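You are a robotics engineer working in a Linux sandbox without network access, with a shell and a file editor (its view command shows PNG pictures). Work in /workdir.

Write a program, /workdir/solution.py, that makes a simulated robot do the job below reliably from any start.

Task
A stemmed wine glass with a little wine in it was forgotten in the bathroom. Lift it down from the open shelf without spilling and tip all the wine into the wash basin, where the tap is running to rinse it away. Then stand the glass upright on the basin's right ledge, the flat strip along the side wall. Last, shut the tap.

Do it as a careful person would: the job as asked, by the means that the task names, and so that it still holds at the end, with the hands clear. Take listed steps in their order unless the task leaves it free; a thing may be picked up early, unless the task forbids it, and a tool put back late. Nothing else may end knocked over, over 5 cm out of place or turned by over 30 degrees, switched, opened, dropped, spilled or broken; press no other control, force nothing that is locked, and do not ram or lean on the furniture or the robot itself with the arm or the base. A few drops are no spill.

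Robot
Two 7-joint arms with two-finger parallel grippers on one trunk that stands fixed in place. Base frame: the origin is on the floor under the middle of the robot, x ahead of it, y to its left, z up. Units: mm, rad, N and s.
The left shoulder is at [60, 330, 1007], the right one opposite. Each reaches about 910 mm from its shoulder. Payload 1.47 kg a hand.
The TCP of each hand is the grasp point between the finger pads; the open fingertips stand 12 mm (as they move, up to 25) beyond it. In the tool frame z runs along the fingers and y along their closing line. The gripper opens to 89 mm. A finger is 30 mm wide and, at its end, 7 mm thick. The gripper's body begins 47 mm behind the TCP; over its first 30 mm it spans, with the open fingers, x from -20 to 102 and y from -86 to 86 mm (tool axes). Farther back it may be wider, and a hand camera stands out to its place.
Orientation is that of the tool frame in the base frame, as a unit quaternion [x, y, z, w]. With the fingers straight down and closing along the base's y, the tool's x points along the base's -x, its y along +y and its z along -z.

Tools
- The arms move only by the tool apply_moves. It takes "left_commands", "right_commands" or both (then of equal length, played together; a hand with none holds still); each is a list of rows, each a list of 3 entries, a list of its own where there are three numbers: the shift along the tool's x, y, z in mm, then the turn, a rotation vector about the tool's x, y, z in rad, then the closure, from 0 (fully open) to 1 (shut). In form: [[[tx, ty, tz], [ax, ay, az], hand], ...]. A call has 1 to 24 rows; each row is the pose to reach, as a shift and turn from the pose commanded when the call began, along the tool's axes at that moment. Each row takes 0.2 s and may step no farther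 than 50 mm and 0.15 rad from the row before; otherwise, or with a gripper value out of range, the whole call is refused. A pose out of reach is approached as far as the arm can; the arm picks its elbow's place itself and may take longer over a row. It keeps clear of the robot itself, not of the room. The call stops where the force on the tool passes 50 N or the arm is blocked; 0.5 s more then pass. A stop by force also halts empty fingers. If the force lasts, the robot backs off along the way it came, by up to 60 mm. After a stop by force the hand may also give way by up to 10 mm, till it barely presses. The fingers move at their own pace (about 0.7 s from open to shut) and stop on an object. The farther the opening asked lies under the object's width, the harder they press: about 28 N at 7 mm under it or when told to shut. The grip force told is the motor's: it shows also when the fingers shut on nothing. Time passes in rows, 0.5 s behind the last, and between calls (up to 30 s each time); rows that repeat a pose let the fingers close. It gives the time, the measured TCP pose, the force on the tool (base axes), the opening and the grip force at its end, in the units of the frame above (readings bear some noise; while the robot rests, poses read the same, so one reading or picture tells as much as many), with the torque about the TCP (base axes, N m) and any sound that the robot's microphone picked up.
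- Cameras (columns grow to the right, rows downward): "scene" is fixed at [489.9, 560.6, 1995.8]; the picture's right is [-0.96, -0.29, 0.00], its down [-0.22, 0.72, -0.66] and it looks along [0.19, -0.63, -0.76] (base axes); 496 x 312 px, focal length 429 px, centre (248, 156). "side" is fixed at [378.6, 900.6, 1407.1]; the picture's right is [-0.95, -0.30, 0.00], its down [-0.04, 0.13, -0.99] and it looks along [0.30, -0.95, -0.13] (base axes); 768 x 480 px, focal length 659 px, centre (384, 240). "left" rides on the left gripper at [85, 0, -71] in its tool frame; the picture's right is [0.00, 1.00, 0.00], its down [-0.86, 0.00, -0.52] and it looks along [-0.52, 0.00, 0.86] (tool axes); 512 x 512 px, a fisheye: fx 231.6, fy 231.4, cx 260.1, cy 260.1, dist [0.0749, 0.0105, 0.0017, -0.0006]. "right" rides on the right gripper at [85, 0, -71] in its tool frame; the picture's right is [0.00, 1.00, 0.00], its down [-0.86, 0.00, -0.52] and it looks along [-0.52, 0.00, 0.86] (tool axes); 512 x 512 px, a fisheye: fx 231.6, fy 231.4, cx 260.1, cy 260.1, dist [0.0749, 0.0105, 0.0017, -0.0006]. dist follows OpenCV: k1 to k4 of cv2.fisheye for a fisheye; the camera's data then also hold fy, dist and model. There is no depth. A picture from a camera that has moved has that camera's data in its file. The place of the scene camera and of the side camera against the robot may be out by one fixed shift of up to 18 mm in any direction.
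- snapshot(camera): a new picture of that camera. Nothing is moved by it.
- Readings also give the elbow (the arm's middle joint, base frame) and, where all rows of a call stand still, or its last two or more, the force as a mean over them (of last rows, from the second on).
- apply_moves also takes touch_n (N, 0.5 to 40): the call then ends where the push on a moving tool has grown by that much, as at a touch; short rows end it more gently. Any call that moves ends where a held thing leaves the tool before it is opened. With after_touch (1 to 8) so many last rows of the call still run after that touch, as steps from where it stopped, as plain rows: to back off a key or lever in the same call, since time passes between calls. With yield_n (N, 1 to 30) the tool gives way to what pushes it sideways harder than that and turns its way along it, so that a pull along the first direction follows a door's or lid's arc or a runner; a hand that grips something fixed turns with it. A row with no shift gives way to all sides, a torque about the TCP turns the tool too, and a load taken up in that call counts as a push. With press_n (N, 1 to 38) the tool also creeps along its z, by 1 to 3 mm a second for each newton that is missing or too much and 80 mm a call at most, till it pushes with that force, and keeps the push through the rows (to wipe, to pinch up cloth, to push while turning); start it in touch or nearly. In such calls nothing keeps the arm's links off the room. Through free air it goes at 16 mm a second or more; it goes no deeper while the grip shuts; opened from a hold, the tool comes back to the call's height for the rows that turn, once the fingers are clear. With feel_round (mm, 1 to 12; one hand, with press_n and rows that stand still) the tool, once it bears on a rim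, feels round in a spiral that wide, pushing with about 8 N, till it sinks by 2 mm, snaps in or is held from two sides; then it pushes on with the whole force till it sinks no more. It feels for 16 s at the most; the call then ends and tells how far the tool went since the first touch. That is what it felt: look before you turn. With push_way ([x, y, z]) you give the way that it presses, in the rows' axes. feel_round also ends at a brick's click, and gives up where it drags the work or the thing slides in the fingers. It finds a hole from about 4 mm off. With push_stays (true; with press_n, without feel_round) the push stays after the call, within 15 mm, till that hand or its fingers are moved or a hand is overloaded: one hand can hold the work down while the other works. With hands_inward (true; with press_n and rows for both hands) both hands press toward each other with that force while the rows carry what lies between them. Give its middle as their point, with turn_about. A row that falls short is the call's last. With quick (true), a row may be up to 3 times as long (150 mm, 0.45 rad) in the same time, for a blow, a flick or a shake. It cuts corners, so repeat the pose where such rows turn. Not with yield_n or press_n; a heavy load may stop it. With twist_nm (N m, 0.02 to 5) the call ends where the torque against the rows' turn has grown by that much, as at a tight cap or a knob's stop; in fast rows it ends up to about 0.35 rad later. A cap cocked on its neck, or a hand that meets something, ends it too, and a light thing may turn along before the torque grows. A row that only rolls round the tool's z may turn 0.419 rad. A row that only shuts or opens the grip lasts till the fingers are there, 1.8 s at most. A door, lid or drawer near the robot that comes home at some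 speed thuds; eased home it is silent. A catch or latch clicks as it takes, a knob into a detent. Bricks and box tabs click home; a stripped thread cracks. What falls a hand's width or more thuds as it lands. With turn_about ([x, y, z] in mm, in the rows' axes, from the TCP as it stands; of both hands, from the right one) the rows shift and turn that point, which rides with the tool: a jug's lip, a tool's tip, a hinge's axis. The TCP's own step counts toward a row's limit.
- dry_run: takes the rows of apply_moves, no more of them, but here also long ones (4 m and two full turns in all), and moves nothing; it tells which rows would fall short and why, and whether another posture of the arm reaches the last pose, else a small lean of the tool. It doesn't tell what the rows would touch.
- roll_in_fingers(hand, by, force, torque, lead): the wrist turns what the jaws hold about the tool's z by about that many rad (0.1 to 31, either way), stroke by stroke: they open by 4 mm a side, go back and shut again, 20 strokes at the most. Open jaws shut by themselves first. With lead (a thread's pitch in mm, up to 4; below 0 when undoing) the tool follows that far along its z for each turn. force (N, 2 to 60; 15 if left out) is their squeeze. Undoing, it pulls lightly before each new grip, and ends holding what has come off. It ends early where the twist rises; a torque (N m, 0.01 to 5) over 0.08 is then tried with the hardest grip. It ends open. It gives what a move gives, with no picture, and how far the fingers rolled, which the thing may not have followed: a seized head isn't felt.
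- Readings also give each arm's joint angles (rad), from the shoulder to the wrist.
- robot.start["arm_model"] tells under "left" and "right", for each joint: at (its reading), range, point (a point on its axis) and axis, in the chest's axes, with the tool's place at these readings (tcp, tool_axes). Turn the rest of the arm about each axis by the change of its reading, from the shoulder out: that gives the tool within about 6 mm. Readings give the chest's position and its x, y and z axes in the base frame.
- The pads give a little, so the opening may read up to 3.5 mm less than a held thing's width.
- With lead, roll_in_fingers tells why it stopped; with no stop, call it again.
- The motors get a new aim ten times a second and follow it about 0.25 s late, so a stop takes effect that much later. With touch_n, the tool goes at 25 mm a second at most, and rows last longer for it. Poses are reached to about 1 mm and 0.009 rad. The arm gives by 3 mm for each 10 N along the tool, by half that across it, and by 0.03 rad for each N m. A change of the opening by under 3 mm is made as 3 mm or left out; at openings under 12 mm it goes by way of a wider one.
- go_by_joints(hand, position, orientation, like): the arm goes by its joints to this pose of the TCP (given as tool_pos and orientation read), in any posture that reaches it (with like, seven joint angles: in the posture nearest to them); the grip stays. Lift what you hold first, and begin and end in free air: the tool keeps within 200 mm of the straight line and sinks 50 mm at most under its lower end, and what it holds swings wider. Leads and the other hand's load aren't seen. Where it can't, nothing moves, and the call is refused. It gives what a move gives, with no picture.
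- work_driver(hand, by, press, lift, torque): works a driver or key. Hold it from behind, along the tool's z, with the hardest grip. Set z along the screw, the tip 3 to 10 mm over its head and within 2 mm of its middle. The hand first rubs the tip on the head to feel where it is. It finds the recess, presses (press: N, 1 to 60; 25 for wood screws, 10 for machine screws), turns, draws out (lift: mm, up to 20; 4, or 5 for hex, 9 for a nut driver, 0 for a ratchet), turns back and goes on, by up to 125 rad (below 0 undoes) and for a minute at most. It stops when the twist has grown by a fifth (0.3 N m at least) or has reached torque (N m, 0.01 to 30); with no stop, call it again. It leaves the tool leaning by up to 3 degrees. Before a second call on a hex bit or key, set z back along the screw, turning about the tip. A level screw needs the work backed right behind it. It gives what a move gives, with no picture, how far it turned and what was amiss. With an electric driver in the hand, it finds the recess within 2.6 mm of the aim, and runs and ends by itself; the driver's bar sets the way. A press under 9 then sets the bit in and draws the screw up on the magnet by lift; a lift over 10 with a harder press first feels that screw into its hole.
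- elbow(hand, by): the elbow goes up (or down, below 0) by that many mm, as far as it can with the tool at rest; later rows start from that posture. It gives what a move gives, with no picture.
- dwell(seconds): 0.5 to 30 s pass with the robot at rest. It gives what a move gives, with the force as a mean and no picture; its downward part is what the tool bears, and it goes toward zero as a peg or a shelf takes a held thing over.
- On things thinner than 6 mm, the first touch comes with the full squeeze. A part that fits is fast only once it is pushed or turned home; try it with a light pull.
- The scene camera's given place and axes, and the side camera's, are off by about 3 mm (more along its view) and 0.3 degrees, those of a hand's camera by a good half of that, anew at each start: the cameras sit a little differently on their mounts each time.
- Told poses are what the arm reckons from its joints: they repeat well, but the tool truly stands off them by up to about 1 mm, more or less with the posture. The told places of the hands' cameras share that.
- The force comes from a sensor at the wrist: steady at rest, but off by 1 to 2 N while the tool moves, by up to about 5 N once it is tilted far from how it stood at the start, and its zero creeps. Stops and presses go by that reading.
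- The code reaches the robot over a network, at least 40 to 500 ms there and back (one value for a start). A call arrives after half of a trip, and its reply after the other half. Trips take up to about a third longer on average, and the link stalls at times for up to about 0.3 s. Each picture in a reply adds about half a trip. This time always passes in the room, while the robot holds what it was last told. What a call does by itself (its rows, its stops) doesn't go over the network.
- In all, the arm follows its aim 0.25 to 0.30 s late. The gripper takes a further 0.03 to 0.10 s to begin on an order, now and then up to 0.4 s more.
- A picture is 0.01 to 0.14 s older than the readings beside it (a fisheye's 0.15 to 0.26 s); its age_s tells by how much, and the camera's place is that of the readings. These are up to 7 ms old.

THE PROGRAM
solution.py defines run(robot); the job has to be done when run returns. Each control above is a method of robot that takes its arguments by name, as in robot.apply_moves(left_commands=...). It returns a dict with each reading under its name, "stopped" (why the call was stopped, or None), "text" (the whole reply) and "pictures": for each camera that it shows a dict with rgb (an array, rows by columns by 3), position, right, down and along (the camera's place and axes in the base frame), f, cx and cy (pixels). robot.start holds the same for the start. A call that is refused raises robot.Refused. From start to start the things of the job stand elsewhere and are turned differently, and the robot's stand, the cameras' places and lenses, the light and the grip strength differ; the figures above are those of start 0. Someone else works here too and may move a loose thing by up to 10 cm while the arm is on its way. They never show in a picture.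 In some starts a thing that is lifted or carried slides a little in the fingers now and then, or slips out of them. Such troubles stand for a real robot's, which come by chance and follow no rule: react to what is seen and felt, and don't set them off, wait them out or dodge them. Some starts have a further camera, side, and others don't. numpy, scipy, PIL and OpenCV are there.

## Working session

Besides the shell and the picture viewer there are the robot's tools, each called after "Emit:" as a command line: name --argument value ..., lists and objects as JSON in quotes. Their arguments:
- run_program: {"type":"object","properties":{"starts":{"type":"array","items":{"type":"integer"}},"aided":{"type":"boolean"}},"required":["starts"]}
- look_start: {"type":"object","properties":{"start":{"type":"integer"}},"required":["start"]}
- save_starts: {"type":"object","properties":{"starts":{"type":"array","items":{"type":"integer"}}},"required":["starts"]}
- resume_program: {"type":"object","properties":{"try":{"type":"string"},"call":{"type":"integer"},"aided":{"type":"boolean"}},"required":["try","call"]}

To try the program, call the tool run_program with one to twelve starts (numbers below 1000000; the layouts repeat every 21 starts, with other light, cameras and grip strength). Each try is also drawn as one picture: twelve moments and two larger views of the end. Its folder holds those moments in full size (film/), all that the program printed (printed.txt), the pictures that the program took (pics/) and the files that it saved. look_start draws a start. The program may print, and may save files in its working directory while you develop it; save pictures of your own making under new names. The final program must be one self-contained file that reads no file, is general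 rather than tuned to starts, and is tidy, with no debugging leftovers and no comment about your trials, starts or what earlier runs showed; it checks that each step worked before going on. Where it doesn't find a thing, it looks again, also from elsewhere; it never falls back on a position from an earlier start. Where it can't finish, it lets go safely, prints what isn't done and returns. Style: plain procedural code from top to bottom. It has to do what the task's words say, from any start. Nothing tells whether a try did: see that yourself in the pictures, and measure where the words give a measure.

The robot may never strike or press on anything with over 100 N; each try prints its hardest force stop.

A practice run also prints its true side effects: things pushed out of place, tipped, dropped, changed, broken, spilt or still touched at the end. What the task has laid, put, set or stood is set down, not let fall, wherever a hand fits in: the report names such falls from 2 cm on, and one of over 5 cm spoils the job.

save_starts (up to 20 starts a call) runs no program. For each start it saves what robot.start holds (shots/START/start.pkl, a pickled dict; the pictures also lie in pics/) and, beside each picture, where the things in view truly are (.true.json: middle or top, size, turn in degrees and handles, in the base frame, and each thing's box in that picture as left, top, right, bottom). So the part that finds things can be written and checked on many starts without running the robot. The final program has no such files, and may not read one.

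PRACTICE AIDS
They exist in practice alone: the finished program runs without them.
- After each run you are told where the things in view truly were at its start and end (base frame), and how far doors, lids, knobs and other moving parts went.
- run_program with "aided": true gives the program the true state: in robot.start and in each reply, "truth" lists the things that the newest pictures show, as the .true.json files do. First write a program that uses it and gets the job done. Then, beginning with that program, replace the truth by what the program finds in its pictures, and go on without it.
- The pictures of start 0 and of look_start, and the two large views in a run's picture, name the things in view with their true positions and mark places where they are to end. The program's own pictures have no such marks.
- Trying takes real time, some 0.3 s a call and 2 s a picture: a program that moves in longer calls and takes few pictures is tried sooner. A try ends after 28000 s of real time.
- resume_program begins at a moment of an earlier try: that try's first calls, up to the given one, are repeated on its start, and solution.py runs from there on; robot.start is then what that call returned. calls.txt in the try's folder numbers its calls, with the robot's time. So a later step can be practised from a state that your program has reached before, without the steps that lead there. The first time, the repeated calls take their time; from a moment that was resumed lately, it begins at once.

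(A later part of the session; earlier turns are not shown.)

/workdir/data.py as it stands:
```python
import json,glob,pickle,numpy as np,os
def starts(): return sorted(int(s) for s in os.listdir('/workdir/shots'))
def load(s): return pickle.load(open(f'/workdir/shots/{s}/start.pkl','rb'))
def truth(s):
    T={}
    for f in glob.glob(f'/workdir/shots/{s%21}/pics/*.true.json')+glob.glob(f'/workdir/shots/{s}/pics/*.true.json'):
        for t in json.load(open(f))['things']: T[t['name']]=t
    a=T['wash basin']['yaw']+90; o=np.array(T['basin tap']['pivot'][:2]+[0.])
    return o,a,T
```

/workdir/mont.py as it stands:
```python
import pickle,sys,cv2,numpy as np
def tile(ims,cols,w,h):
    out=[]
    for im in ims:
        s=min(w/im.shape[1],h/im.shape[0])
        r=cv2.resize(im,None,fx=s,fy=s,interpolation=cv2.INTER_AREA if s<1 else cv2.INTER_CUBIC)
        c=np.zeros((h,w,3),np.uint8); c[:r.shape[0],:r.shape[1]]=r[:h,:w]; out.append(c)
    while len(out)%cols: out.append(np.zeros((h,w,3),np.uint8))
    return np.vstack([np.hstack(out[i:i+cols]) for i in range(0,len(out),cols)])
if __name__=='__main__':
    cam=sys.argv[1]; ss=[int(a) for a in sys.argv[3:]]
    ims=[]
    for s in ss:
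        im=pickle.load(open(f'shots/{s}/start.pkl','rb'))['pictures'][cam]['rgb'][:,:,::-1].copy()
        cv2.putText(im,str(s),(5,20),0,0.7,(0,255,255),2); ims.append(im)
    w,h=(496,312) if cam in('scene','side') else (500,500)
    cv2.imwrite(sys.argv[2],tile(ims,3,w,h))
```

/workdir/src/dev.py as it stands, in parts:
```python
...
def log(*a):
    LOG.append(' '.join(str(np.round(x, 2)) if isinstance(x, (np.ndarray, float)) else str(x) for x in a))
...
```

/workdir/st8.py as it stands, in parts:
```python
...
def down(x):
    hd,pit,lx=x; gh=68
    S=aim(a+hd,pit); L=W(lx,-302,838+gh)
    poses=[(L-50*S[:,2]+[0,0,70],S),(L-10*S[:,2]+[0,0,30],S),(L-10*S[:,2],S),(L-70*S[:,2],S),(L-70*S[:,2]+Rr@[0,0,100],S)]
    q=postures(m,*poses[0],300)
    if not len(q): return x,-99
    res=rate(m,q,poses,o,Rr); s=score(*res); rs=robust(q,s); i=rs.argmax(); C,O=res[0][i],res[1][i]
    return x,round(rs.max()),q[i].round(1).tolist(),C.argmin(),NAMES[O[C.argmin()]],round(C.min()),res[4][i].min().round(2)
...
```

Emit:
run_program --starts '[24,26,27,29,30,31,32,33,34,36,37,41]' --aided true

```text
start 24: the program ran to its end; ended at 168 s after 84 calls; force stops 0; side effects: none; picture: runs/009_start24/film.png
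truly, at the start (base frame, mm): wine glass middle [825.0, 215.0, 1313.0], turned 70.0 degrees; wash basin middle [670.0, -73.0, 780.0], turned -90.0 degrees; basin's right ledge top [670.0, -388.0, 838.0], turned -90.0 degrees; basin tap middle [805.0, -84.0, 1000.0], turned to 12.0 degrees (shut 0.0, open 25.0); hair dryer cord middle [453.0, -459.0, 1115.0]; hair dryer plug middle [588.0, -437.0, 1245.0], turned -180.0 degrees; hair dryer middle [344.0, -544.0, 1425.0], turned -90.0 degrees; sensor soap dispenser middle [476.0, 380.0, 933.0], turned -90.0 degrees; toothbrush beaker middle [511.0, -415.0, 1538.0], turned -90.0 degrees; make-up mirror head middle [622.0, 480.0, 1048.0], turned to 0.0 degrees (shut 0.0, open 25.0); toothbrush middle [510.0, -415.0, 1584.0], turned -90.0 degrees; toothbrush beaker middle [575.0, -415.0, 1538.0], turned -90.0 degrees; toothbrush middle [574.0, -415.0, 1584.0], turned -90.0 degrees; make-up sponge middle [424.0, 563.0, 857.0]
truly, at the end (base frame, mm): wine glass middle [650.0, -388.0, 940.0], turned -107.0 degrees; wash basin middle [670.0, -73.0, 780.0], turned -90.0 degrees; basin's right ledge top [670.0, -388.0, 838.0], turned -90.0 degrees; basin tap middle [802.0, -84.0, 995.0], turned to -0.0 degrees (shut 0.0, open 25.0); foam hand wash pump middle [817.0, -147.0, 1003.0], slid to -0.0 (shut 0.0, open 12.0); basin temperature ring middle [810.0, -84.0, 973.0], turned to 0.0 degrees (shut 0.0, open 90.0); hand cream tube middle [827.0, -160.0, 1273.0], turned -77.0 degrees; foam hand wash bottle middle [825.0, -152.0, 910.0], turned -125.0 degrees; hair clip jaw middle [872.0, -216.0, 1019.0], turned to -0.0 degrees (shut 0.0, open 18.0); hair clip middle [872.0, -219.0, 1025.0], turned 0.0 degrees; hair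 clip jaw middle [872.0, -251.0, 1030.0], turned to -0.0 degrees (shut 0.0, open 18.0); hair clip middle [872.0, -253.0, 1038.0], turned 0.0 degrees; hair clip middle [881.0, -236.0, 1019.0], turned 0.0 degrees; cleansing puff middle [881.0, 21.0, 1049.0]; lens case right lid middle [830.0, 64.0, 1225.0], turned to -0.0 degrees (shut 0.0, open 120.0); furry headband middle [828.0, -339.0, 1009.0], turned -90.0 degrees
truly, parts that move: basin tap turns from 0 (shut) to 25 (open) degrees: 12 at the start, -0 to 12 on the way, -0 at the end; make-up mirror head turns from 0 (shut) to 25 (open) degrees: 0 at the start, 0 to 0 on the way, 0 at the end; lens case left lid turns from 0 (shut) to 120 (open) degrees: -0 at the start, -0 to -0 on the way, -0 at the end; lens case right lid turns from 0 (shut) to 120 (open) degrees: -0 at the start, -0 to -0 on the way, -0 at the end; basin temperature ring turns from 0 (shut) to 90 (open) degrees: 0 at the start, 0 to 0 on the way, 0 at the end; foam hand wash pump slides from 0 (shut) to 12 (open) mm: -0 at the start, -0 to -0 on the way, -0 at the end; hair clip jaw turns from 0 (shut) to 18 (open) degrees: -0 at the start, -0 to -0 on the way, -0 at the end; hair clip jaw turns from 0 (shut) to 18 (open) degrees: -0 at the start, -0 to -0 on the way, -0 at the end

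start 26: the program ran to its end; ended at 167 s after 84 calls; force stops 0; side effects: none; picture: runs/009_start26/film.png
truly, at the start (base frame, mm): wine glass middle [837.0, 225.0, 1313.0], turned -125.0 degrees; wash basin middle [670.0, -73.0, 780.0], turned -90.0 degrees; basin's right ledge top [670.0, -388.0, 838.0], turned -90.0 degrees; basin tap middle [805.0, -84.0, 1000.0], turned to 12.0 degrees (shut 0.0, open 25.0); hair dryer cord middle [453.0, -459.0, 1115.0]; hair dryer plug middle [588.0, -437.0, 1245.0], turned -180.0 degrees; hair dryer middle [344.0, -544.0, 1425.0], turned -90.0 degrees; sensor soap dispenser middle [476.0, 380.0, 933.0], turned -90.0 degrees; toothbrush beaker middle [511.0, -415.0, 1538.0], turned -90.0 degrees; make-up mirror head middle [622.0, 480.0, 1048.0], turned to 0.0 degrees (shut 0.0, open 25.0); toothbrush middle [510.0, -415.0, 1584.0], turned -90.0 degrees; toothbrush beaker middle [575.0, -415.0, 1538.0], turned -90.0 degrees; toothbrush middle [574.0, -415.0, 1584.0], turned -90.0 degrees; make-up sponge middle [424.0, 563.0, 857.0]
truly, at the end (base frame, mm): wine glass middle [644.0, -383.0, 940.0], turned 40.0 degrees; wash basin middle [670.0, -73.0, 780.0], turned -90.0 degrees; basin's right ledge top [670.0, -388.0, 838.0], turned -90.0 degrees; basin tap middle [802.0, -84.0, 995.0], turned to -0.0 degrees (shut 0.0, open 25.0); foam hand wash pump middle [817.0, -147.0, 1003.0], slid to -0.0 (shut 0.0, open 12.0); basin temperature ring middle [810.0, -84.0, 973.0], turned to 0.0 degrees (shut 0.0, open 90.0); foam hand wash bottle middle [825.0, -152.0, 910.0], turned -125.0 degrees; hair clip jaw middle [872.0, -216.0, 1019.0], turned to -0.0 degrees (shut 0.0, open 18.0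); hair clip middle [872.0, -219.0, 1025.0], turned 0.0 degrees; hair clip jaw middle [872.0, -251.0, 1030.0], turned to -0.0 degrees (shut 0.0, open 18.0); hair clip middle [872.0, -253.0, 1038.0], turned 0.0 degrees; hair clip middle [881.0, -236.0, 1019.0], turned 0.0 degrees; cleansing puff middle [881.0, 21.0, 1049.0]; lens case right lid middle [830.0, 64.0, 1225.0], turned to -0.0 degrees (shut 0.0, open 120.0); furry headband middle [828.0, -339.0, 1009.0], turned -90.0 degrees; contact lens case middle [830.0, 80.0, 1216.0], turned -90.0 degrees
truly, parts that move: basin tap turns from 0 (shut) to 25 (open) degrees: 12 at the start, -0 to 12 on the way, -0 at the end; make-up mirror head turns from 0 (shut) to 25 (open) degrees: 0 at the start, 0 to 0 on the way, 0 at the end; lens case left lid turns from 0 (shut) to 120 (open) degrees: -0 at the start, -0 to -0 on the way, -0 at the end; lens case right lid turns from 0 (shut) to 120 (open) degrees: -0 at the start, -0 to -0 on the way, -0 at the end; basin temperature ring turns from 0 (shut) to 90 (open) degrees: 0 at the start, 0 to 0 on the way, 0 at the end; foam hand wash pump slides from 0 (shut) to 12 (open) mm: -0 at the start, -0 to -0 on the way, -0 at the end; hair clip jaw turns from 0 (shut) to 18 (open) degrees: -0 at the start, -0 to -0 on the way, -0 at the end; hair clip jaw turns from 0 (shut) to 18 (open) degrees: -0 at the start, -0 to -0 on the way, -0 at the end

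start 27: the program ran to its end; ended at 128 s after 84 calls; force stops 0; side effects: none; picture: runs/009_start27/film.png
truly, at the start (base frame, mm): wine glass middle [829.0, 209.0, 1313.0], turned -146.0 degrees; wash basin middle [670.0, -73.0, 780.0], turned -90.0 degrees; basin's right ledge top [670.0, -388.0, 838.0], turned -90.0 degrees; basin tap middle [805.0, -84.0, 1000.0], turned to 12.0 degrees (shut 0.0, open 25.0); hair dryer cord middle [453.0, -459.0, 1115.0]; hair dryer plug middle [588.0, -437.0, 1245.0], turned -180.0 degrees; hair dryer middle [344.0, -544.0, 1425.0], turned -90.0 degrees; sensor soap dispenser middle [476.0, 380.0, 933.0], turned -90.0 degrees; toothbrush beaker middle [511.0, -415.0, 1538.0], turned -90.0 degrees; make-up mirror head middle [622.0, 480.0, 1048.0], turned to 0.0 degrees (shut 0.0, open 25.0); toothbrush middle [510.0, -415.0, 1584.0], turned -90.0 degrees; toothbrush beaker middle [575.0, -415.0, 1538.0], turned -90.0 degrees; toothbrush middle [574.0, -415.0, 1584.0], turned -90.0 degrees; make-up sponge middle [424.0, 563.0, 857.0]
truly, at the end (base frame, mm): wine glass middle [651.0, -389.0, 940.0], turned 39.0 degrees; wash basin middle [670.0, -73.0, 780.0], turned -90.0 degrees; basin's right ledge top [670.0, -388.0, 838.0], turned -90.0 degrees; basin tap middle [802.0, -84.0, 995.0], turned to -0.0 degrees (shut 0.0, open 25.0); foam hand wash pump middle [817.0, -147.0, 1003.0], slid to -0.0 (shut 0.0, open 12.0); basin temperature ring middle [810.0, -84.0, 973.0], turned to 0.0 degrees (shut 0.0, open 90.0); foam hand wash bottle middle [825.0, -152.0, 910.0], turned -125.0 degrees; hair clip jaw middle [872.0, -216.0, 1019.0], turned to -0.0 degrees (shut 0.0, open 18.0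); hair clip middle [872.0, -219.0, 1025.0], turned 0.0 degrees; hair clip jaw middle [872.0, -251.0, 1030.0], turned to -0.0 degrees (shut 0.0, open 18.0); hair clip middle [872.0, -253.0, 1038.0], turned 0.0 degrees; hair clip middle [881.0, -236.0, 1019.0], turned 0.0 degrees; cleansing puff middle [881.0, 21.0, 1049.0]; lens case right lid middle [830.0, 64.0, 1225.0], turned to -0.0 degrees (shut 0.0, open 120.0); furry headband middle [828.0, -339.0, 1009.0], turned -90.0 degrees; contact lens case middle [830.0, 80.0, 1216.0], turned -90.0 degrees
truly, parts that move: basin tap turns from 0 (shut) to 25 (open) degrees: 12 at the start, -0 to 12 on the way, -0 at the end; make-up mirror head turns from 0 (shut) to 25 (open) degrees: 0 at the start, 0 to 0 on the way, 0 at the end; lens case left lid turns from 0 (shut) to 120 (open) degrees: -0 at the start, -0 to -0 on the way, -0 at the end; lens case right lid turns from 0 (shut) to 120 (open) degrees: -0 at the start, -0 to -0 on the way, -0 at the end; basin temperature ring turns from 0 (shut) to 90 (open) degrees: 0 at the start, 0 to 0 on the way, 0 at the end; foam hand wash pump slides from 0 (shut) to 12 (open) mm: -0 at the start, -0 to -0 on the way, -0 at the end; hair clip jaw turns from 0 (shut) to 18 (open) degrees: -0 at the start, -0 to -0 on the way, -0 at the end; hair clip jaw turns from 0 (shut) to 18 (open) degrees: -0 at the start, -0 to -0 on the way, -0 at the end

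start 29: the program ran to its end; ended at 128 s after 83 calls; force stops 0; side effects: none; picture: runs/009_start29/film.png
truly, at the start (base frame, mm): wine glass middle [846.0, 231.0, 1313.0], turned 161.0 degrees; wash basin middle [670.0, -73.0, 780.0], turned -90.0 degrees; basin's right ledge top [670.0, -388.0, 838.0], turned -90.0 degrees; basin tap middle [805.0, -84.0, 1000.0], turned to 12.0 degrees (shut 0.0, open 25.0); hair dryer cord middle [453.0, -459.0, 1115.0]; hair dryer plug middle [588.0, -437.0, 1245.0], turned -180.0 degrees; make-up mirror head middle [622.0, 480.0, 1048.0], turned to 0.0 degrees (shut 0.0, open 25.0); sensor soap dispenser middle [476.0, 380.0, 933.0], turned -90.0 degrees; hair dryer middle [344.0, -544.0, 1425.0], turned -90.0 degrees; toothbrush beaker middle [511.0, -415.0, 1538.0], turned -90.0 degrees; toothbrush middle [510.0, -415.0, 1584.0], turned -90.0 degrees; toothbrush beaker middle [575.0, -415.0, 1538.0], turned -90.0 degrees; sponge middle [560.0, 235.0, 854.0]; toothbrush middle [574.0, -415.0, 1584.0], turned -90.0 degrees; make-up mirror light button middle [589.0, 473.0, 855.0], slid to -0.0 (shut 0.0, open 2.0); make-up sponge middle [424.0, 563.0, 857.0]
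truly, at the end (base frame, mm): wine glass middle [649.0, -388.0, 940.0], turned -22.0 degrees; wash basin middle [670.0, -73.0, 780.0], turned -90.0 degrees; basin's right ledge top [670.0, -388.0, 838.0], turned -90.0 degrees; basin tap middle [802.0, -84.0, 995.0], turned to -0.0 degrees (shut 0.0, open 25.0); foam hand wash pump middle [817.0, -147.0, 1003.0], slid to -0.0 (shut 0.0, open 12.0); basin temperature ring middle [810.0, -84.0, 973.0], turned to 0.0 degrees (shut 0.0, open 90.0); foam hand wash bottle middle [825.0, -152.0, 910.0], turned -125.0 degrees; hair clip jaw middle [872.0, -216.0, 1019.0], turned to -0.0 degrees (shut 0.0, open 18.0); hair clip middle [872.0, -219.0, 1025.0], turned 0.0 degrees; hair clip jaw middle [872.0, -251.0, 1030.0], turned to -0.0 degrees (shut 0.0, open 18.0); hair clip middle [872.0, -253.0, 1038.0], turned 0.0 degrees; hair clip jaw middle [881.0, -233.0, 1013.0], turned to -0.0 degrees (shut 0.0, open 18.0); hair clip middle [881.0, -236.0, 1019.0], turned 0.0 degrees; cleansing puff middle [881.0, 21.0, 1049.0]; furry headband middle [828.0, -339.0, 1009.0], turned -90.0 degrees; lens case right lid middle [830.0, 64.0, 1225.0], turned to -0.0 degrees (shut 0.0, open 120.0)
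truly, parts that move: basin tap turns from 0 (shut) to 25 (open) degrees: 12 at the start, -0 to 12 on the way, -0 at the end; make-up mirror head turns from 0 (shut) to 25 (open) degrees: 0 at the start, 0 to 0 on the way, 0 at the end; make-up mirror light button slides from 0 (shut) to 2 (open) mm: -0 at the start, -0 to -0 on the way, -0 at the end; lens case left lid turns from 0 (shut) to 120 (open) degrees: -0 at the start, -0 to -0 on the way, -0 at the end; lens case right lid turns from 0 (shut) to 120 (open) degrees: -0 at the start, -0 to -0 on the way, -0 at the end; basin temperature ring turns from 0 (shut) to 90 (open) degrees: 0 at the start, 0 to 0 on the way, 0 at the end; foam hand wash pump slides from 0 (shut) to 12 (open) mm: -0 at the start, -0 to -0 on the way, -0 at the end; hair clip jaw turns from 0 (shut) to 18 (open) degrees: -0 at the start, -0 to -0 on the way, -0 at the end

start 30: the program ran to its end; ended at 121 s after 80 calls; force stops 0; side effects: none; picture: runs/009_start30/film.png
truly, at the start (base frame, mm): wine glass middle [819.0, 286.0, 1313.0], turned 0.0 degrees; wash basin middle [670.0, -23.0, 780.0], turned -90.0 degrees; basin's right ledge top [670.0, -338.0, 838.0], turned -90.0 degrees; basin tap middle [805.0, -34.0, 1000.0], turned to 12.0 degrees (shut 0.0, open 25.0); hair dryer cord middle [453.0, -409.0, 1115.0]; hair dryer plug middle [588.0, -387.0, 1245.0], turned -180.0 degrees; hair dryer middle [344.0, -494.0, 1425.0], turned -90.0 degrees; sensor soap dispenser middle [476.0, 430.0, 933.0], turned -90.0 degrees; toothbrush beaker middle [511.0, -365.0, 1538.0], turned -90.0 degrees; toothbrush beaker middle [575.0, -365.0, 1538.0], turned -90.0 degrees; make-up mirror head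 middle [622.0, 530.0, 1048.0], turned to 0.0 degrees (shut 0.0, open 25.0); sponge middle [560.0, 285.0, 854.0]; toothbrush beaker middle [653.0, -365.0, 1538.0], turned -90.0 degrees
truly, at the end (base frame, mm): wine glass middle [651.0, -340.0, 940.0], turned 155.0 degrees; wash basin middle [670.0, -23.0, 780.0], turned -90.0 degrees; basin's right ledge top [670.0, -338.0, 838.0], turned -90.0 degrees; basin tap middle [802.0, -34.0, 995.0], turned to -0.0 degrees (shut 0.0, open 25.0); basin temperature ring middle [810.0, -34.0, 973.0], turned to 0.0 degrees (shut 0.0, open 90.0); foam hand wash pump middle [817.0, -97.0, 1003.0], slid to -0.0 (shut 0.0, open 12.0); cleansing puff middle [881.0, 71.0, 1049.0]; lens case right lid middle [830.0, 114.0, 1225.0], turned to -0.0 degrees (shut 0.0, open 120.0); contact lens case middle [830.0, 130.0, 1216.0], turned -90.0 degrees; hair roller middle [877.0, 112.0, 1026.0], turned -90.0 degrees; lens case left lid middle [830.0, 146.0, 1225.0], turned to -0.0 degrees (shut 0.0, open 120.0); foam hand wash bottle middle [825.0, -102.0, 910.0], turned -125.0 degrees; hair clip jaw middle [872.0, -166.0, 1019.0], turned to -0.0 degrees (shut 0.0, open 18.0); hair clip middle [872.0, -169.0, 1025.0], turned 0.0 degrees; hair clip jaw middle [872.0, -201.0, 1030.0], turned to -0.0 degrees (shut 0.0, open 18.0); hair clip middle [881.0, -186.0, 1019.0], turned 0.0 degrees
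truly, parts that move: basin tap turns from 0 (shut) to 25 (open) degrees: 12 at the start, -0 to 12 on the way, -0 at the end; make-up mirror head turns from 0 (shut) to 25 (open) degrees: 0 at the start, 0 to 0 on the way, 0 at the end; lens case left lid turns from 0 (shut) to 120 (open) degrees: -0 at the start, -0 to -0 on the way, -0 at the end; lens case right lid turns from 0 (shut) to 120 (open) degrees: -0 at the start, -0 to -0 on the way, -0 at the end; basin temperature ring turns from 0 (shut) to 90 (open) degrees: 0 at the start, 0 to 0 on the way, 0 at the end; foam hand wash pump slides from 0 (shut) to 12 (open) mm: -0 at the start, -0 to -0 on the way, -0 at the end; hair clip jaw turns from 0 (shut) to 18 (open) degrees: -0 at the start, -0 to -0 on the way, -0 at the end; hair clip jaw turns from 0 (shut) to 18 (open) degrees: -0 at the start, -0 to -0 on the way, -0 at the end

start 31: the program ran to its end; ended at 158 s after 81 calls; force stops 0; side effects: none; picture: runs/009_start31/film.png
truly, at the start (base frame, mm): wine glass middle [854.0, 190.0, 1313.0], turned -151.0 degrees; wash basin middle [670.0, -123.0, 780.0], turned -90.0 degrees; basin's right ledge top [670.0, -438.0, 838.0], turned -90.0 degrees; basin tap middle [805.0, -134.0, 1000.0], turned to 12.0 degrees (shut 0.0, open 25.0); hair dryer cord middle [453.0, -509.0, 1115.0]; make-up mirror head middle [622.0, 430.0, 1048.0], turned to 0.0 degrees (shut 0.0, open 25.0); sensor soap dispenser middle [476.0, 330.0, 933.0], turned -90.0 degrees; hair dryer plug middle [588.0, -487.0, 1245.0], turned -180.0 degrees; hair dryer middle [344.0, -594.0, 1425.0], turned -90.0 degrees; toothbrush beaker middle [511.0, -465.0, 1538.0], turned -90.0 degrees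; toothbrush middle [510.0, -465.0, 1584.0], turned -90.0 degrees; toothbrush beaker middle [575.0, -465.0, 1538.0], turned -90.0 degrees; make-up sponge middle [424.0, 513.0, 857.0]; make-up mirror light button middle [589.0, 423.0, 855.0], slid to -0.0 (shut 0.0, open 2.0); sponge middle [560.0, 185.0, 854.0]; make-up mirror middle [620.0, 430.0, 938.0], turned -78.0 degrees
truly, at the end (base frame, mm): wine glass middle [651.0, -440.0, 940.0], turned 23.0 degrees; wash basin middle [670.0, -123.0, 780.0], turned -90.0 degrees; basin's right ledge top [670.0, -438.0, 838.0], turned -90.0 degrees; basin tap middle [802.0, -134.0, 995.0], turned to -0.0 degrees (shut 0.0, open 25.0); basin temperature ring middle [810.0, -134.0, 973.0], turned to 0.0 degrees (shut 0.0, open 90.0); foam hand wash pump middle [817.0, -197.0, 1003.0], slid to -0.0 (shut 0.0, open 12.0); cleansing puff middle [881.0, -29.0, 1049.0]; lens case right lid middle [830.0, 14.0, 1225.0], turned to -0.0 degrees (shut 0.0, open 120.0); contact lens case middle [830.0, 30.0, 1216.0], turned -90.0 degrees; hair roller middle [877.0, 12.0, 1026.0], turned -90.0 degrees; lens case left lid middle [830.0, 46.0, 1225.0], turned to -0.0 degrees (shut 0.0, open 120.0); foam hand wash bottle middle [825.0, -202.0, 910.0], turned -125.0 degrees; hair clip jaw middle [872.0, -266.0, 1019.0], turned to -0.0 degrees (shut 0.0, open 18.0); hair clip middle [872.0, -269.0, 1025.0], turned 0.0 degrees; make-up mirror head middle [622.0, 430.0, 1048.0], turned to 0.0 degrees (shut 0.0, open 25.0); hair clip jaw middle [872.0, -301.0, 1030.0], turned to -0.0 degrees (shut 0.0, open 18.0)
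truly, parts that move: basin tap turns from 0 (shut) to 25 (open) degrees: 12 at the start, -0 to 12 on the way, -0 at the end; make-up mirror head turns from 0 (shut) to 25 (open) degrees: 0 at the start, 0 to 0 on the way, 0 at the end; make-up mirror light button slides from 0 (shut) to 2 (open) mm: -0 at the start, -0 to -0 on the way, -0 at the end; lens case left lid turns from 0 (shut) to 120 (open) degrees: -0 at the start, -0 to -0 on the way, -0 at the end; lens case right lid turns from 0 (shut) to 120 (open) degrees: -0 at the start, -0 to -0 on the way, -0 at the end; basin temperature ring turns from 0 (shut) to 90 (open) degrees: 0 at the start, 0 to 0 on the way, 0 at the end; foam hand wash pump slides from 0 (shut) to 12 (open) mm: -0 at the start, -0 to -0 on the way, -0 at the end; hair clip jaw turns from 0 (shut) to 18 (open) degrees: -0 at the start, -0 to -0 on the way, -0 at the end

start 32: the program ran to its end; ended at 131 s after 81 calls; force stops 0; side effects: none; picture: runs/009_start32/film.png
truly, at the start (base frame, mm): wine glass middle [840.0, 172.0, 1313.0], turned -94.0 degrees; wash basin middle [670.0, -123.0, 780.0], turned -90.0 degrees; basin's right ledge top [670.0, -438.0, 838.0], turned -90.0 degrees; basin tap middle [805.0, -134.0, 1000.0], turned to 12.0 degrees (shut 0.0, open 25.0); hair dryer cord middle [453.0, -509.0, 1115.0]; make-up mirror head middle [622.0, 430.0, 1048.0], turned to 0.0 degrees (shut 0.0, open 25.0); sensor soap dispenser middle [476.0, 330.0, 933.0], turned -90.0 degrees; hair dryer plug middle [588.0, -487.0, 1245.0], turned -180.0 degrees; hair dryer middle [344.0, -594.0, 1425.0], turned -90.0 degrees; toothbrush beaker middle [511.0, -465.0, 1538.0], turned -90.0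 degrees; toothbrush middle [510.0, -465.0, 1584.0], turned -90.0 degrees; toothbrush beaker middle [575.0, -465.0, 1538.0], turned -90.0 degrees; make-up sponge middle [424.0, 513.0, 857.0]; make-up mirror light button middle [589.0, 423.0, 855.0], slid to -0.0 (shut 0.0, open 2.0); sponge middle [560.0, 185.0, 854.0]; make-up mirror middle [620.0, 430.0, 938.0], turned -78.0 degrees
truly, at the end (base frame, mm): wine glass middle [651.0, -440.0, 940.0], turned 87.0 degrees; wash basin middle [670.0, -123.0, 780.0], turned -90.0 degrees; basin's right ledge top [670.0, -438.0, 838.0], turned -90.0 degrees; basin tap middle [802.0, -134.0, 995.0], turned to -0.0 degrees (shut 0.0, open 25.0); basin temperature ring middle [810.0, -134.0, 973.0], turned to 0.0 degrees (shut 0.0, open 90.0); foam hand wash pump middle [817.0, -197.0, 1003.0], slid to -0.0 (shut 0.0, open 12.0); cleansing puff middle [881.0, -29.0, 1049.0]; lens case right lid middle [830.0, 14.0, 1225.0], turned to -0.0 degrees (shut 0.0, open 120.0); contact lens case middle [830.0, 30.0, 1216.0], turned -90.0 degrees; hair roller middle [877.0, 12.0, 1026.0], turned -90.0 degrees; lens case left lid middle [830.0, 46.0, 1225.0], turned to -0.0 degrees (shut 0.0, open 120.0); foam hand wash bottle middle [825.0, -202.0, 910.0], turned -125.0 degrees; hair clip jaw middle [872.0, -266.0, 1019.0], turned to -0.0 degrees (shut 0.0, open 18.0); hair clip middle [872.0, -269.0, 1025.0], turned 0.0 degrees; make-up mirror head middle [622.0, 430.0, 1048.0], turned to 0.0 degrees (shut 0.0, open 25.0); hair clip jaw middle [872.0, -301.0, 1030.0], turned to -0.0 degrees (shut 0.0, open 18.0)
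truly, parts that move: basin tap turns from 0 (shut) to 25 (open) degrees: 12 at the start, -0 to 12 on the way, -0 at the end; make-up mirror head turns from 0 (shut) to 25 (open) degrees: 0 at the start, 0 to 0 on the way, 0 at the end; make-up mirror light button slides from 0 (shut) to 2 (open) mm: -0 at the start, -0 to -0 on the way, -0 at the end; lens case left lid turns from 0 (shut) to 120 (open) degrees: -0 at the start, -0 to -0 on the way, -0 at the end; lens case right lid turns from 0 (shut) to 120 (open) degrees: -0 at the start, -0 to -0 on the way, -0 at the end; basin temperature ring turns from 0 (shut) to 90 (open) degrees: 0 at the start, 0 to 0 on the way, 0 at the end; foam hand wash pump slides from 0 (shut) to 12 (open) mm: -0 at the start, -0 to -0 on the way, -0 at the end; hair clip jaw turns from 0 (shut) to 18 (open) degrees: -0 at the start, -0 to -0 on the way, -0 at the end

start 33: the program ran to its end; ended at 123 s after 81 calls; force stops 0; side effects: none; picture: runs/009_start33/film.png
truly, at the start (base frame, mm): wine glass middle [852.0, 180.0, 1313.0], turned -52.0 degrees; wash basin middle [670.0, -123.0, 780.0], turned -90.0 degrees; basin's right ledge top [670.0, -438.0, 838.0], turned -90.0 degrees; basin tap middle [805.0, -134.0, 1000.0], turned to 12.0 degrees (shut 0.0, open 25.0); hair dryer cord middle [453.0, -509.0, 1115.0]; make-up mirror head middle [622.0, 430.0, 1048.0], turned to 0.0 degrees (shut 0.0, open 25.0); sensor soap dispenser middle [476.0, 330.0, 933.0], turned -90.0 degrees; hair dryer plug middle [588.0, -487.0, 1245.0], turned -180.0 degrees; hair dryer middle [344.0, -594.0, 1425.0], turned -90.0 degrees; toothbrush beaker middle [511.0, -465.0, 1538.0], turned -90.0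 degrees; toothbrush middle [510.0, -465.0, 1584.0], turned -90.0 degrees; toothbrush beaker middle [575.0, -465.0, 1538.0], turned -90.0 degrees; make-up sponge middle [424.0, 513.0, 857.0]; make-up mirror light button middle [589.0, 423.0, 855.0], slid to -0.0 (shut 0.0, open 2.0); sponge middle [560.0, 185.0, 854.0]; make-up mirror middle [620.0, 430.0, 938.0], turned -78.0 degrees
truly, at the end (base frame, mm): wine glass middle [651.0, -439.0, 940.0], turned 126.0 degrees; wash basin middle [670.0, -123.0, 780.0], turned -90.0 degrees; basin's right ledge top [670.0, -438.0, 838.0], turned -90.0 degrees; basin tap middle [802.0, -134.0, 995.0], turned to -0.0 degrees (shut 0.0, open 25.0); basin temperature ring middle [810.0, -134.0, 973.0], turned to 0.0 degrees (shut 0.0, open 90.0); foam hand wash pump middle [817.0, -197.0, 1003.0], slid to -0.0 (shut 0.0, open 12.0); cleansing puff middle [881.0, -29.0, 1049.0]; lens case right lid middle [830.0, 14.0, 1225.0], turned to -0.0 degrees (shut 0.0, open 120.0); contact lens case middle [830.0, 30.0, 1216.0], turned -90.0 degrees; hair roller middle [877.0, 12.0, 1026.0], turned -90.0 degrees; lens case left lid middle [830.0, 46.0, 1225.0], turned to -0.0 degrees (shut 0.0, open 120.0); foam hand wash bottle middle [825.0, -202.0, 910.0], turned -125.0 degrees; hair clip jaw middle [872.0, -266.0, 1019.0], turned to -0.0 degrees (shut 0.0, open 18.0); hair clip middle [872.0, -269.0, 1025.0], turned 0.0 degrees; make-up mirror head middle [622.0, 430.0, 1048.0], turned to 0.0 degrees (shut 0.0, open 25.0); hair clip jaw middle [872.0, -301.0, 1030.0], turned to -0.0 degrees (shut 0.0, open 18.0)
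truly, parts that move: basin tap turns from 0 (shut) to 25 (open) degrees: 12 at the start, -0 to 12 on the way, -0 at the end; make-up mirror head turns from 0 (shut) to 25 (open) degrees: 0 at the start, 0 to 0 on the way, 0 at the end; make-up mirror light button slides from 0 (shut) to 2 (open) mm: -0 at the start, -0 to -0 on the way, -0 at the end; lens case left lid turns from 0 (shut) to 120 (open) degrees: -0 at the start, -0 to -0 on the way, -0 at the end; lens case right lid turns from 0 (shut) to 120 (open) degrees: -0 at the start, -0 to -0 on the way, -0 at the end; basin temperature ring turns from 0 (shut) to 90 (open) degrees: 0 at the start, 0 to 0 on the way, 0 at the end; foam hand wash pump slides from 0 (shut) to 12 (open) mm: -0 at the start, -0 to -0 on the way, -0 at the end; hair clip jaw turns from 0 (shut) to 18 (open) degrees: -0 at the start, -0 to -0 on the way, -0 at the end

start 34: the program ran to its end; ended at 150 s after 84 calls; force stops 0; side effects: none; picture: runs/009_start34/film.png
truly, at the start (base frame, mm): wine glass middle [826.0, 204.0, 1313.0], turned 111.0 degrees; wash basin middle [670.0, -73.0, 780.0], turned -90.0 degrees; basin's right ledge top [670.0, -388.0, 838.0], turned -90.0 degrees; basin tap middle [805.0, -84.0, 1000.0], turned to 12.0 degrees (shut 0.0, open 25.0); hair dryer cord middle [453.0, -459.0, 1115.0]; hair dryer plug middle [588.0, -437.0, 1245.0], turned -180.0 degrees; hair dryer middle [344.0, -544.0, 1425.0], turned -90.0 degrees; sensor soap dispenser middle [476.0, 380.0, 933.0], turned -90.0 degrees; toothbrush beaker middle [511.0, -415.0, 1538.0], turned -90.0 degrees; make-up mirror head middle [622.0, 480.0, 1048.0], turned to 0.0 degrees (shut 0.0, open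 25.0); toothbrush middle [510.0, -415.0, 1584.0], turned -90.0 degrees; toothbrush beaker middle [575.0, -415.0, 1538.0], turned -90.0 degrees; toothbrush middle [574.0, -415.0, 1584.0], turned -90.0 degrees; make-up sponge middle [424.0, 563.0, 857.0]
truly, at the end (base frame, mm): wine glass middle [646.0, -384.0, 940.0], turned -67.0 degrees; wash basin middle [670.0, -73.0, 780.0], turned -90.0 degrees; basin's right ledge top [670.0, -388.0, 838.0], turned -90.0 degrees; basin tap middle [802.0, -84.0, 995.0], turned to -0.0 degrees (shut 0.0, open 25.0); foam hand wash pump middle [817.0, -147.0, 1003.0], slid to -0.0 (shut 0.0, open 12.0); basin temperature ring middle [810.0, -84.0, 973.0], turned to 0.0 degrees (shut 0.0, open 90.0); foam hand wash bottle middle [825.0, -152.0, 910.0], turned -125.0 degrees; hair clip jaw middle [872.0, -216.0, 1019.0], turned to -0.0 degrees (shut 0.0, open 18.0); hair clip middle [872.0, -219.0, 1025.0], turned 0.0 degrees; hair clip jaw middle [872.0, -251.0, 1030.0], turned to -0.0 degrees (shut 0.0, open 18.0); hair clip middle [872.0, -253.0, 1038.0], turned 0.0 degrees; hair clip jaw middle [881.0, -233.0, 1013.0], turned to -0.0 degrees (shut 0.0, open 18.0); hair clip middle [881.0, -236.0, 1019.0], turned 0.0 degrees; cleansing puff middle [881.0, 21.0, 1049.0]; lens case right lid middle [830.0, 64.0, 1225.0], turned to -0.0 degrees (shut 0.0, open 120.0); furry headband middle [828.0, -339.0, 1009.0], turned -90.0 degrees
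truly, parts that move: basin tap turns from 0 (shut) to 25 (open) degrees: 12 at the start, -0 to 12 on the way, -0 at the end; make-up mirror head turns from 0 (shut) to 25 (open) degrees: 0 at the start, 0 to 0 on the way, 0 at the end; lens case left lid turns from 0 (shut) to 120 (open) degrees: -0 at the start, -0 to -0 on the way, -0 at the end; lens case right lid turns from 0 (shut) to 120 (open) degrees: -0 at the start, -0 to -0 on the way, -0 at the end; basin temperature ring turns from 0 (shut) to 90 (open) degrees: 0 at the start, 0 to 0 on the way, 0 at the end; foam hand wash pump slides from 0 (shut) to 12 (open) mm: -0 at the start, -0 to -0 on the way, -0 at the end; hair clip jaw turns from 0 (shut) to 18 (open) degrees: -0 at the start, -0 to -0 on the way, -0 at the end; hair clip jaw turns from 0 (shut) to 18 (open) degrees: -0 at the start, -0 to -0 on the way, -0 at the end

start 36: the program ran to its end; ended at 139 s after 84 calls; force stops 0; side effects: none; picture: runs/009_start36/film.png
truly, at the start (base frame, mm): wine glass middle [830.0, 275.0, 1313.0], turned -95.0 degrees; wash basin middle [670.0, -73.0, 780.0], turned -90.0 degrees; basin's right ledge top [670.0, -388.0, 838.0], turned -90.0 degrees; basin tap middle [805.0, -84.0, 1000.0], turned to 12.0 degrees (shut 0.0, open 25.0); hair dryer cord middle [453.0, -459.0, 1115.0]; hair dryer plug middle [588.0, -437.0, 1245.0], turned -180.0 degrees; hair dryer middle [344.0, -544.0, 1425.0], turned -90.0 degrees; sensor soap dispenser middle [476.0, 380.0, 933.0], turned -90.0 degrees; toothbrush beaker middle [511.0, -415.0, 1538.0], turned -90.0 degrees; make-up mirror head middle [622.0, 480.0, 1048.0], turned to 0.0 degrees (shut 0.0, open 25.0);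 toothbrush middle [510.0, -415.0, 1584.0], turned -90.0 degrees; toothbrush beaker middle [575.0, -415.0, 1538.0], turned -90.0 degrees; toothbrush middle [574.0, -415.0, 1584.0], turned -90.0 degrees; make-up sponge middle [424.0, 563.0, 857.0]
truly, at the end (base frame, mm): wine glass middle [651.0, -391.0, 940.0], turned 63.0 degrees; wash basin middle [670.0, -73.0, 780.0], turned -90.0 degrees; basin's right ledge top [670.0, -388.0, 838.0], turned -90.0 degrees; basin tap middle [802.0, -84.0, 995.0], turned to -0.0 degrees (shut 0.0, open 25.0); foam hand wash pump middle [817.0, -147.0, 1003.0], slid to -0.0 (shut 0.0, open 12.0); basin temperature ring middle [810.0, -84.0, 973.0], turned to 0.0 degrees (shut 0.0, open 90.0); foam hand wash bottle middle [825.0, -152.0, 910.0], turned -125.0 degrees; hair clip jaw middle [872.0, -216.0, 1019.0], turned to -0.0 degrees (shut 0.0, open 18.0); hair clip middle [872.0, -219.0, 1025.0], turned 0.0 degrees; hair clip jaw middle [872.0, -251.0, 1030.0], turned to -0.0 degrees (shut 0.0, open 18.0); hair clip middle [872.0, -253.0, 1038.0], turned 0.0 degrees; hair clip middle [881.0, -236.0, 1019.0], turned 0.0 degrees; cleansing puff middle [881.0, 21.0, 1049.0]; lens case right lid middle [830.0, 64.0, 1225.0], turned to -0.0 degrees (shut 0.0, open 120.0); furry headband middle [828.0, -339.0, 1009.0], turned -90.0 degrees; contact lens case middle [830.0, 80.0, 1216.0], turned -90.0 degrees
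truly, parts that move: basin tap turns from 0 (shut) to 25 (open) degrees: 12 at the start, -0 to 12 on the way, -0 at the end; make-up mirror head turns from 0 (shut) to 25 (open) degrees: 0 at the start, 0 to 0 on the way, 0 at the end; lens case left lid turns from 0 (shut) to 120 (open) degrees: -0 at the start, -0 to -0 on the way, -0 at the end; lens case right lid turns from 0 (shut) to 120 (open) degrees: -0 at the start, -0 to -0 on the way, -0 at the end; basin temperature ring turns from 0 (shut) to 90 (open) degrees: 0 at the start, 0 to 0 on the way, 0 at the end; foam hand wash pump slides from 0 (shut) to 12 (open) mm: -0 at the start, -0 to -0 on the way, -0 at the end; hair clip jaw turns from 0 (shut) to 18 (open) degrees: -0 at the start, -0 to -0 on the way, -0 at the end; hair clip jaw turns from 0 (shut) to 18 (open) degrees: -0 at the start, -0 to -0 on the way, -0 at the end

start 37: the program ran to its end; ended at 126 s after 77 calls; force stops 0; side effects: none; picture: runs/009_start37/film.png
truly, at the start (base frame, mm): wine glass middle [882.0, 319.0, 1313.0], turned -96.0 degrees; wash basin middle [720.0, 27.0, 780.0], turned -90.0 degrees; basin's right ledge top [720.0, -288.0, 838.0], turned -90.0 degrees; basin tap middle [855.0, 16.0, 1000.0], turned to 12.0 degrees (shut 0.0, open 25.0); hair dryer cord middle [503.0, -359.0, 1115.0]; hair dryer middle [394.0, -444.0, 1425.0], turned -90.0 degrees; hair dryer plug middle [638.0, -337.0, 1245.0], turned -180.0 degrees; toothbrush beaker middle [561.0, -315.0, 1538.0], turned -90.0 degrees; sensor soap dispenser middle [526.0, 480.0, 933.0], turned -90.0 degrees; toothbrush middle [560.0, -315.0, 1584.0], turned -90.0 degrees; toothbrush beaker middle [625.0,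 -315.0, 1538.0], turned -90.0 degrees; toothbrush middle [624.0, -315.0, 1584.0], turned -90.0 degrees
truly, at the end (base frame, mm): wine glass middle [701.0, -289.0, 940.0], turned 80.0 degrees; wash basin middle [720.0, 27.0, 780.0], turned -90.0 degrees; basin's right ledge top [720.0, -288.0, 838.0], turned -90.0 degrees; basin tap middle [852.0, 16.0, 995.0], turned to -0.0 degrees (shut 0.0, open 25.0); basin temperature ring middle [860.0, 16.0, 973.0], turned to 0.0 degrees (shut 0.0, open 90.0); foam hand wash pump middle [867.0, -47.0, 1003.0], slid to -0.0 (shut 0.0, open 12.0); cleansing puff middle [931.0, 121.0, 1049.0]; lens case right lid middle [880.0, 164.0, 1225.0], turned to -0.0 degrees (shut 0.0, open 120.0); contact lens case middle [880.0, 180.0, 1216.0], turned -90.0 degrees; hair roller middle [927.0, 162.0, 1026.0], turned -90.0 degrees; lens case left lid middle [880.0, 196.0, 1225.0], turned to -0.0 degrees (shut 0.0, open 120.0); foam hand wash bottle middle [875.0, -52.0, 910.0], turned -125.0 degrees; hair clip jaw middle [922.0, -116.0, 1019.0], turned to -0.0 degrees (shut 0.0, open 18.0); hair clip middle [922.0, -119.0, 1025.0], turned 0.0 degrees; hair clip jaw middle [922.0, -151.0, 1030.0], turned to -0.0 degrees (shut 0.0, open 18.0); hair clip middle [931.0, -136.0, 1019.0], turned 0.0 degrees
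truly, parts that move: basin tap turns from 0 (shut) to 25 (open) degrees: 12 at the start, -0 to 12 on the way, -0 at the end; basin temperature ring turns from 0 (shut) to 90 (open) degrees: 0 at the start, 0 to 0 on the way, 0 at the end; foam hand wash pump slides from 0 (shut) to 12 (open) mm: -0 at the start, -0 to -0 on the way, -0 at the end; lens case right lid turns from 0 (shut) to 120 (open) degrees: -0 at the start, -0 to -0 on the way, -0 at the end; lens case left lid turns from 0 (shut) to 120 (open) degrees: -0 at the start, -0 to -0 on the way, -0 at the end; make-up mirror head turns from 0 (shut) to 25 (open) degrees: 0 at the start, 0 to 0 on the way, 0 at the end; hair clip jaw turns from 0 (shut) to 18 (open) degrees: -0 at the start, -0 to -0 on the way, -0 at the end; hair clip jaw turns from 0 (shut) to 18 (open) degrees: -0 at the start, -0 to -0 on the way, -0 at the end

start 41: the program ran to its end; ended at 127 s after 81 calls; force stops 0; side effects: none; picture: runs/009_start41/film.png
truly, at the start (base frame, mm): wine glass middle [829.0, 221.0, 1313.0], turned 149.0 degrees; wash basin middle [670.0, -123.0, 780.0], turned -90.0 degrees; basin's right ledge top [670.0, -438.0, 838.0], turned -90.0 degrees; basin tap middle [805.0, -134.0, 1000.0], turned to 12.0 degrees (shut 0.0, open 25.0); hair dryer cord middle [453.0, -509.0, 1115.0]; hair dryer plug middle [588.0, -487.0, 1245.0], turned -180.0 degrees; sensor soap dispenser middle [476.0, 330.0, 933.0], turned -90.0 degrees; make-up mirror head middle [622.0, 430.0, 1048.0], turned to 0.0 degrees (shut 0.0, open 25.0); hair dryer middle [344.0, -594.0, 1425.0], turned -90.0 degrees; toothbrush beaker middle [511.0, -465.0, 1538.0], turned -90.0 degrees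; toothbrush middle [510.0, -465.0, 1584.0], turned -90.0 degrees; toothbrush beaker middle [575.0, -465.0, 1538.0], turned -90.0 degrees; make-up sponge middle [424.0, 513.0, 857.0]; toothbrush middle [574.0, -465.0, 1584.0], turned -90.0 degrees
truly, at the end (base frame, mm): wine glass middle [649.0, -438.0, 940.0], turned -56.0 degrees; wash basin middle [670.0, -123.0, 780.0], turned -90.0 degrees; basin's right ledge top [670.0, -438.0, 838.0], turned -90.0 degrees; basin tap middle [802.0, -134.0, 995.0], turned to -0.0 degrees (shut 0.0, open 25.0); basin temperature ring middle [810.0, -134.0, 973.0], turned to 0.0 degrees (shut 0.0, open 90.0); foam hand wash pump middle [817.0, -197.0, 1003.0], slid to -0.0 (shut 0.0, open 12.0); cleansing puff middle [881.0, -29.0, 1049.0]; lens case right lid middle [830.0, 14.0, 1225.0], turned to -0.0 degrees (shut 0.0, open 120.0); contact lens case middle [830.0, 30.0, 1216.0], turned -90.0 degrees; hair roller middle [877.0, 12.0, 1026.0], turned -90.0 degrees; lens case left lid middle [830.0, 46.0, 1225.0], turned to -0.0 degrees (shut 0.0, open 120.0); foam hand wash bottle middle [825.0, -202.0, 910.0], turned -125.0 degrees; hair clip jaw middle [872.0, -266.0, 1019.0], turned to -0.0 degrees (shut 0.0, open 18.0); hair clip middle [872.0, -269.0, 1025.0], turned 0.0 degrees; make-up mirror head middle [622.0, 430.0, 1048.0], turned to 0.0 degrees (shut 0.0, open 25.0); hair clip jaw middle [872.0, -301.0, 1030.0], turned to -0.0 degrees (shut 0.0, open 18.0)
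truly, parts that move: basin tap turns from 0 (shut) to 25 (open) degrees: 12 at the start, -0 to 12 on the way, -0 at the end; make-up mirror head turns from 0 (shut) to 25 (open) degrees: 0 at the start, 0 to 0 on the way, 0 at the end; lens case left lid turns from 0 (shut) to 120 (open) degrees: -0 at the start, -0 to -0 on the way, -0 at the end; lens case right lid turns from 0 (shut) to 120 (open) degrees: -0 at the start, -0 to -0 on the way, -0 at the end; basin temperature ring turns from 0 (shut) to 90 (open) degrees: 0 at the start, 0 to 0 on the way, 0 at the end; foam hand wash pump slides from 0 (shut) to 12 (open) mm: -0 at the start, -0 to -0 on the way, -0 at the end; hair clip jaw turns from 0 (shut) to 18 (open) degrees: -0 at the start, -0 to -0 on the way, -0 at the end; hair clip jaw turns from 0 (shut) to 18 (open) degrees: -0 at the start, -0 to -0 on the way, -0 at the end
```

```bash
cd /workdir
cat > summ.py <<'E'
import sys,re,glob
for d in sorted(glob.glob('runs/%s_*'%sys.argv[1])):
    L=open(d+'/log.txt').read().split('\n'); o=[]
    seen=[re.findall(r'\[(.*?)\]',l)[0] for l in L if l.startswith('seen')]
    for l in L:
        w=l.split()
        if w and w[0] in('lifted','out','over','poured','upright','offer','both','taken','via','above','down'):
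            m=re.search(r'tilt (\d+) in hand c \[(.*?)\] h \[(.*?)\]',l)
            if m:
                c=[float(x) for x in m[2].split()];h=[float(x) for x in m[3].split()]
                o.append('%s %d,%d t%s'%(w[0][:3],h[0],h[2],m[1]))
    print(d[9:],sorted(set(seen)) if len(set(seen))>1 else '',[l.split()[1] for l in L if l.startswith('lifted')],'|'.join(o),[l for l in L if 'leant' in l or 'refused' in l][:2])
E
python3 summ.py 009
```

```text
start24  ['1.79'] lif -14,8 t0|out -14,8 t0|ove -15,8 t0|pou -15,9 t138|upr -15,9 t0|off -15,8 t0|bot 25,6 t0|tak 24,6 t0|via 24,5 t0|abo 25,5 t1|dow 25,5 t0 []
start26  ['1.71'] lif -14,7 t0|out -15,7 t0|ove -15,7 t0|pou -18,9 t139|upr -23,14 t3|off -23,20 t0|bot 11,0 t0|tak 12,0 t0|via 12,0 t1|abo 11,0 t0|dow 11,-1 t0 []
start27  ['1.93'] lif -15,7 t0|out -14,8 t0|ove -14,8 t0|pou -16,8 t138|upr -15,9 t1|off -15,8 t0|bot 25,6 t0|tak 25,6 t0|via 24,6 t0|abo 24,6 t0|dow 24,6 t0 []
start29  ['2.17'] lif -14,9 t0|out -14,8 t0|ove -14,8 t0|pou -16,8 t138|upr -15,8 t0|off -15,9 t0|bot 22,5 t0|tak 22,5 t0|via 22,5 t0|abo 22,5 t0|dow 22,5 t0 []
start30  ['1.87'] lif -13,7 t0|out -14,7 t0|ove -15,7 t0|pou -14,7 t138|upr -13,7 t1|off -14,7 t0|bot 24,6 t0|tak 23,6 t0|via 23,6 t0|abo 24,6 t0|dow 24,6 t0 []
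start31  ['1.84'] lif -14,7 t0|out -14,7 t0|ove -15,7 t0|pou -15,6 t138|upr -14,8 t0|off -15,7 t0|bot 22,6 t0|tak 22,6 t0|via 22,6 t1|abo 23,6 t0|dow 23,7 t0 []
start32  ['1.90'] lif -14,8 t0|out -15,8 t0|ove -14,8 t0|pou -15,8 t138|upr -14,8 t0|off -14,8 t0|bot 24,7 t0|tak 24,6 t0|via 24,7 t0|abo 24,6 t0|dow 24,7 t0 []
start33  ['1.75'] lif -14,8 t0|out -14,8 t0|ove -14,9 t0|pou -13,8 t138|upr -14,8 t0|off -14,8 t0|bot 25,6 t0|tak 25,6 t0|via 25,7 t0|abo 25,6 t0|dow 25,6 t0 []
start34  ['1.76'] lif -14,8 t0|out -15,7 t0|ove -16,8 t0|pou -15,8 t138|upr -15,8 t0|off -23,20 t0|bot 14,1 t0|tak 14,0 t0|via 13,0 t0|abo 13,0 t0|dow 14,1 t0 []
start36  ['1.89'] lif -14,8 t0|out -13,7 t0|ove -15,8 t0|pou -14,8 t138|upr -14,8 t0|off -14,8 t0|bot 24,7 t0|tak 25,8 t0|via 24,8 t1|abo 24,8 t0|dow 25,8 t0 []
start37  ['1.57'] lif -15,8 t0|out -23,8 t0|ove -23,9 t0|pou -25,9 t140|upr -23,9 t0|off -23,7 t0|bot 14,7 t0|tak 14,6 t0|via 14,7 t0|abo 15,7 t0|dow 14,6 t0 []
start41  ['2.08'] lif -15,8 t0|out -23,11 t4|ove -24,9 t3|pou -23,9 t137|upr -23,8 t2|off -24,8 t2|bot 15,7 t2|tak 15,7 t1|via 15,7 t1|abo 15,7 t1|dow 15,7 t1 []
```

```bash
cd /workdir
cat > t.py <<'E'
import data,cv2,numpy as np
from mont import tile
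ims=[]
for c in('left','right'):
  for s in (0,1,2,14):
    im=data.load(s)['pictures'][c]['rgb'][:,:,::-1].copy(); cv2.putText(im,f'{s} {c}',(5,20),0,0.7,(0,255,255),2); ims.append(im)
cv2.imwrite('v/a.png',tile(ims,4,480,480))
E
python3 t.py
```

```text
(no output)
```

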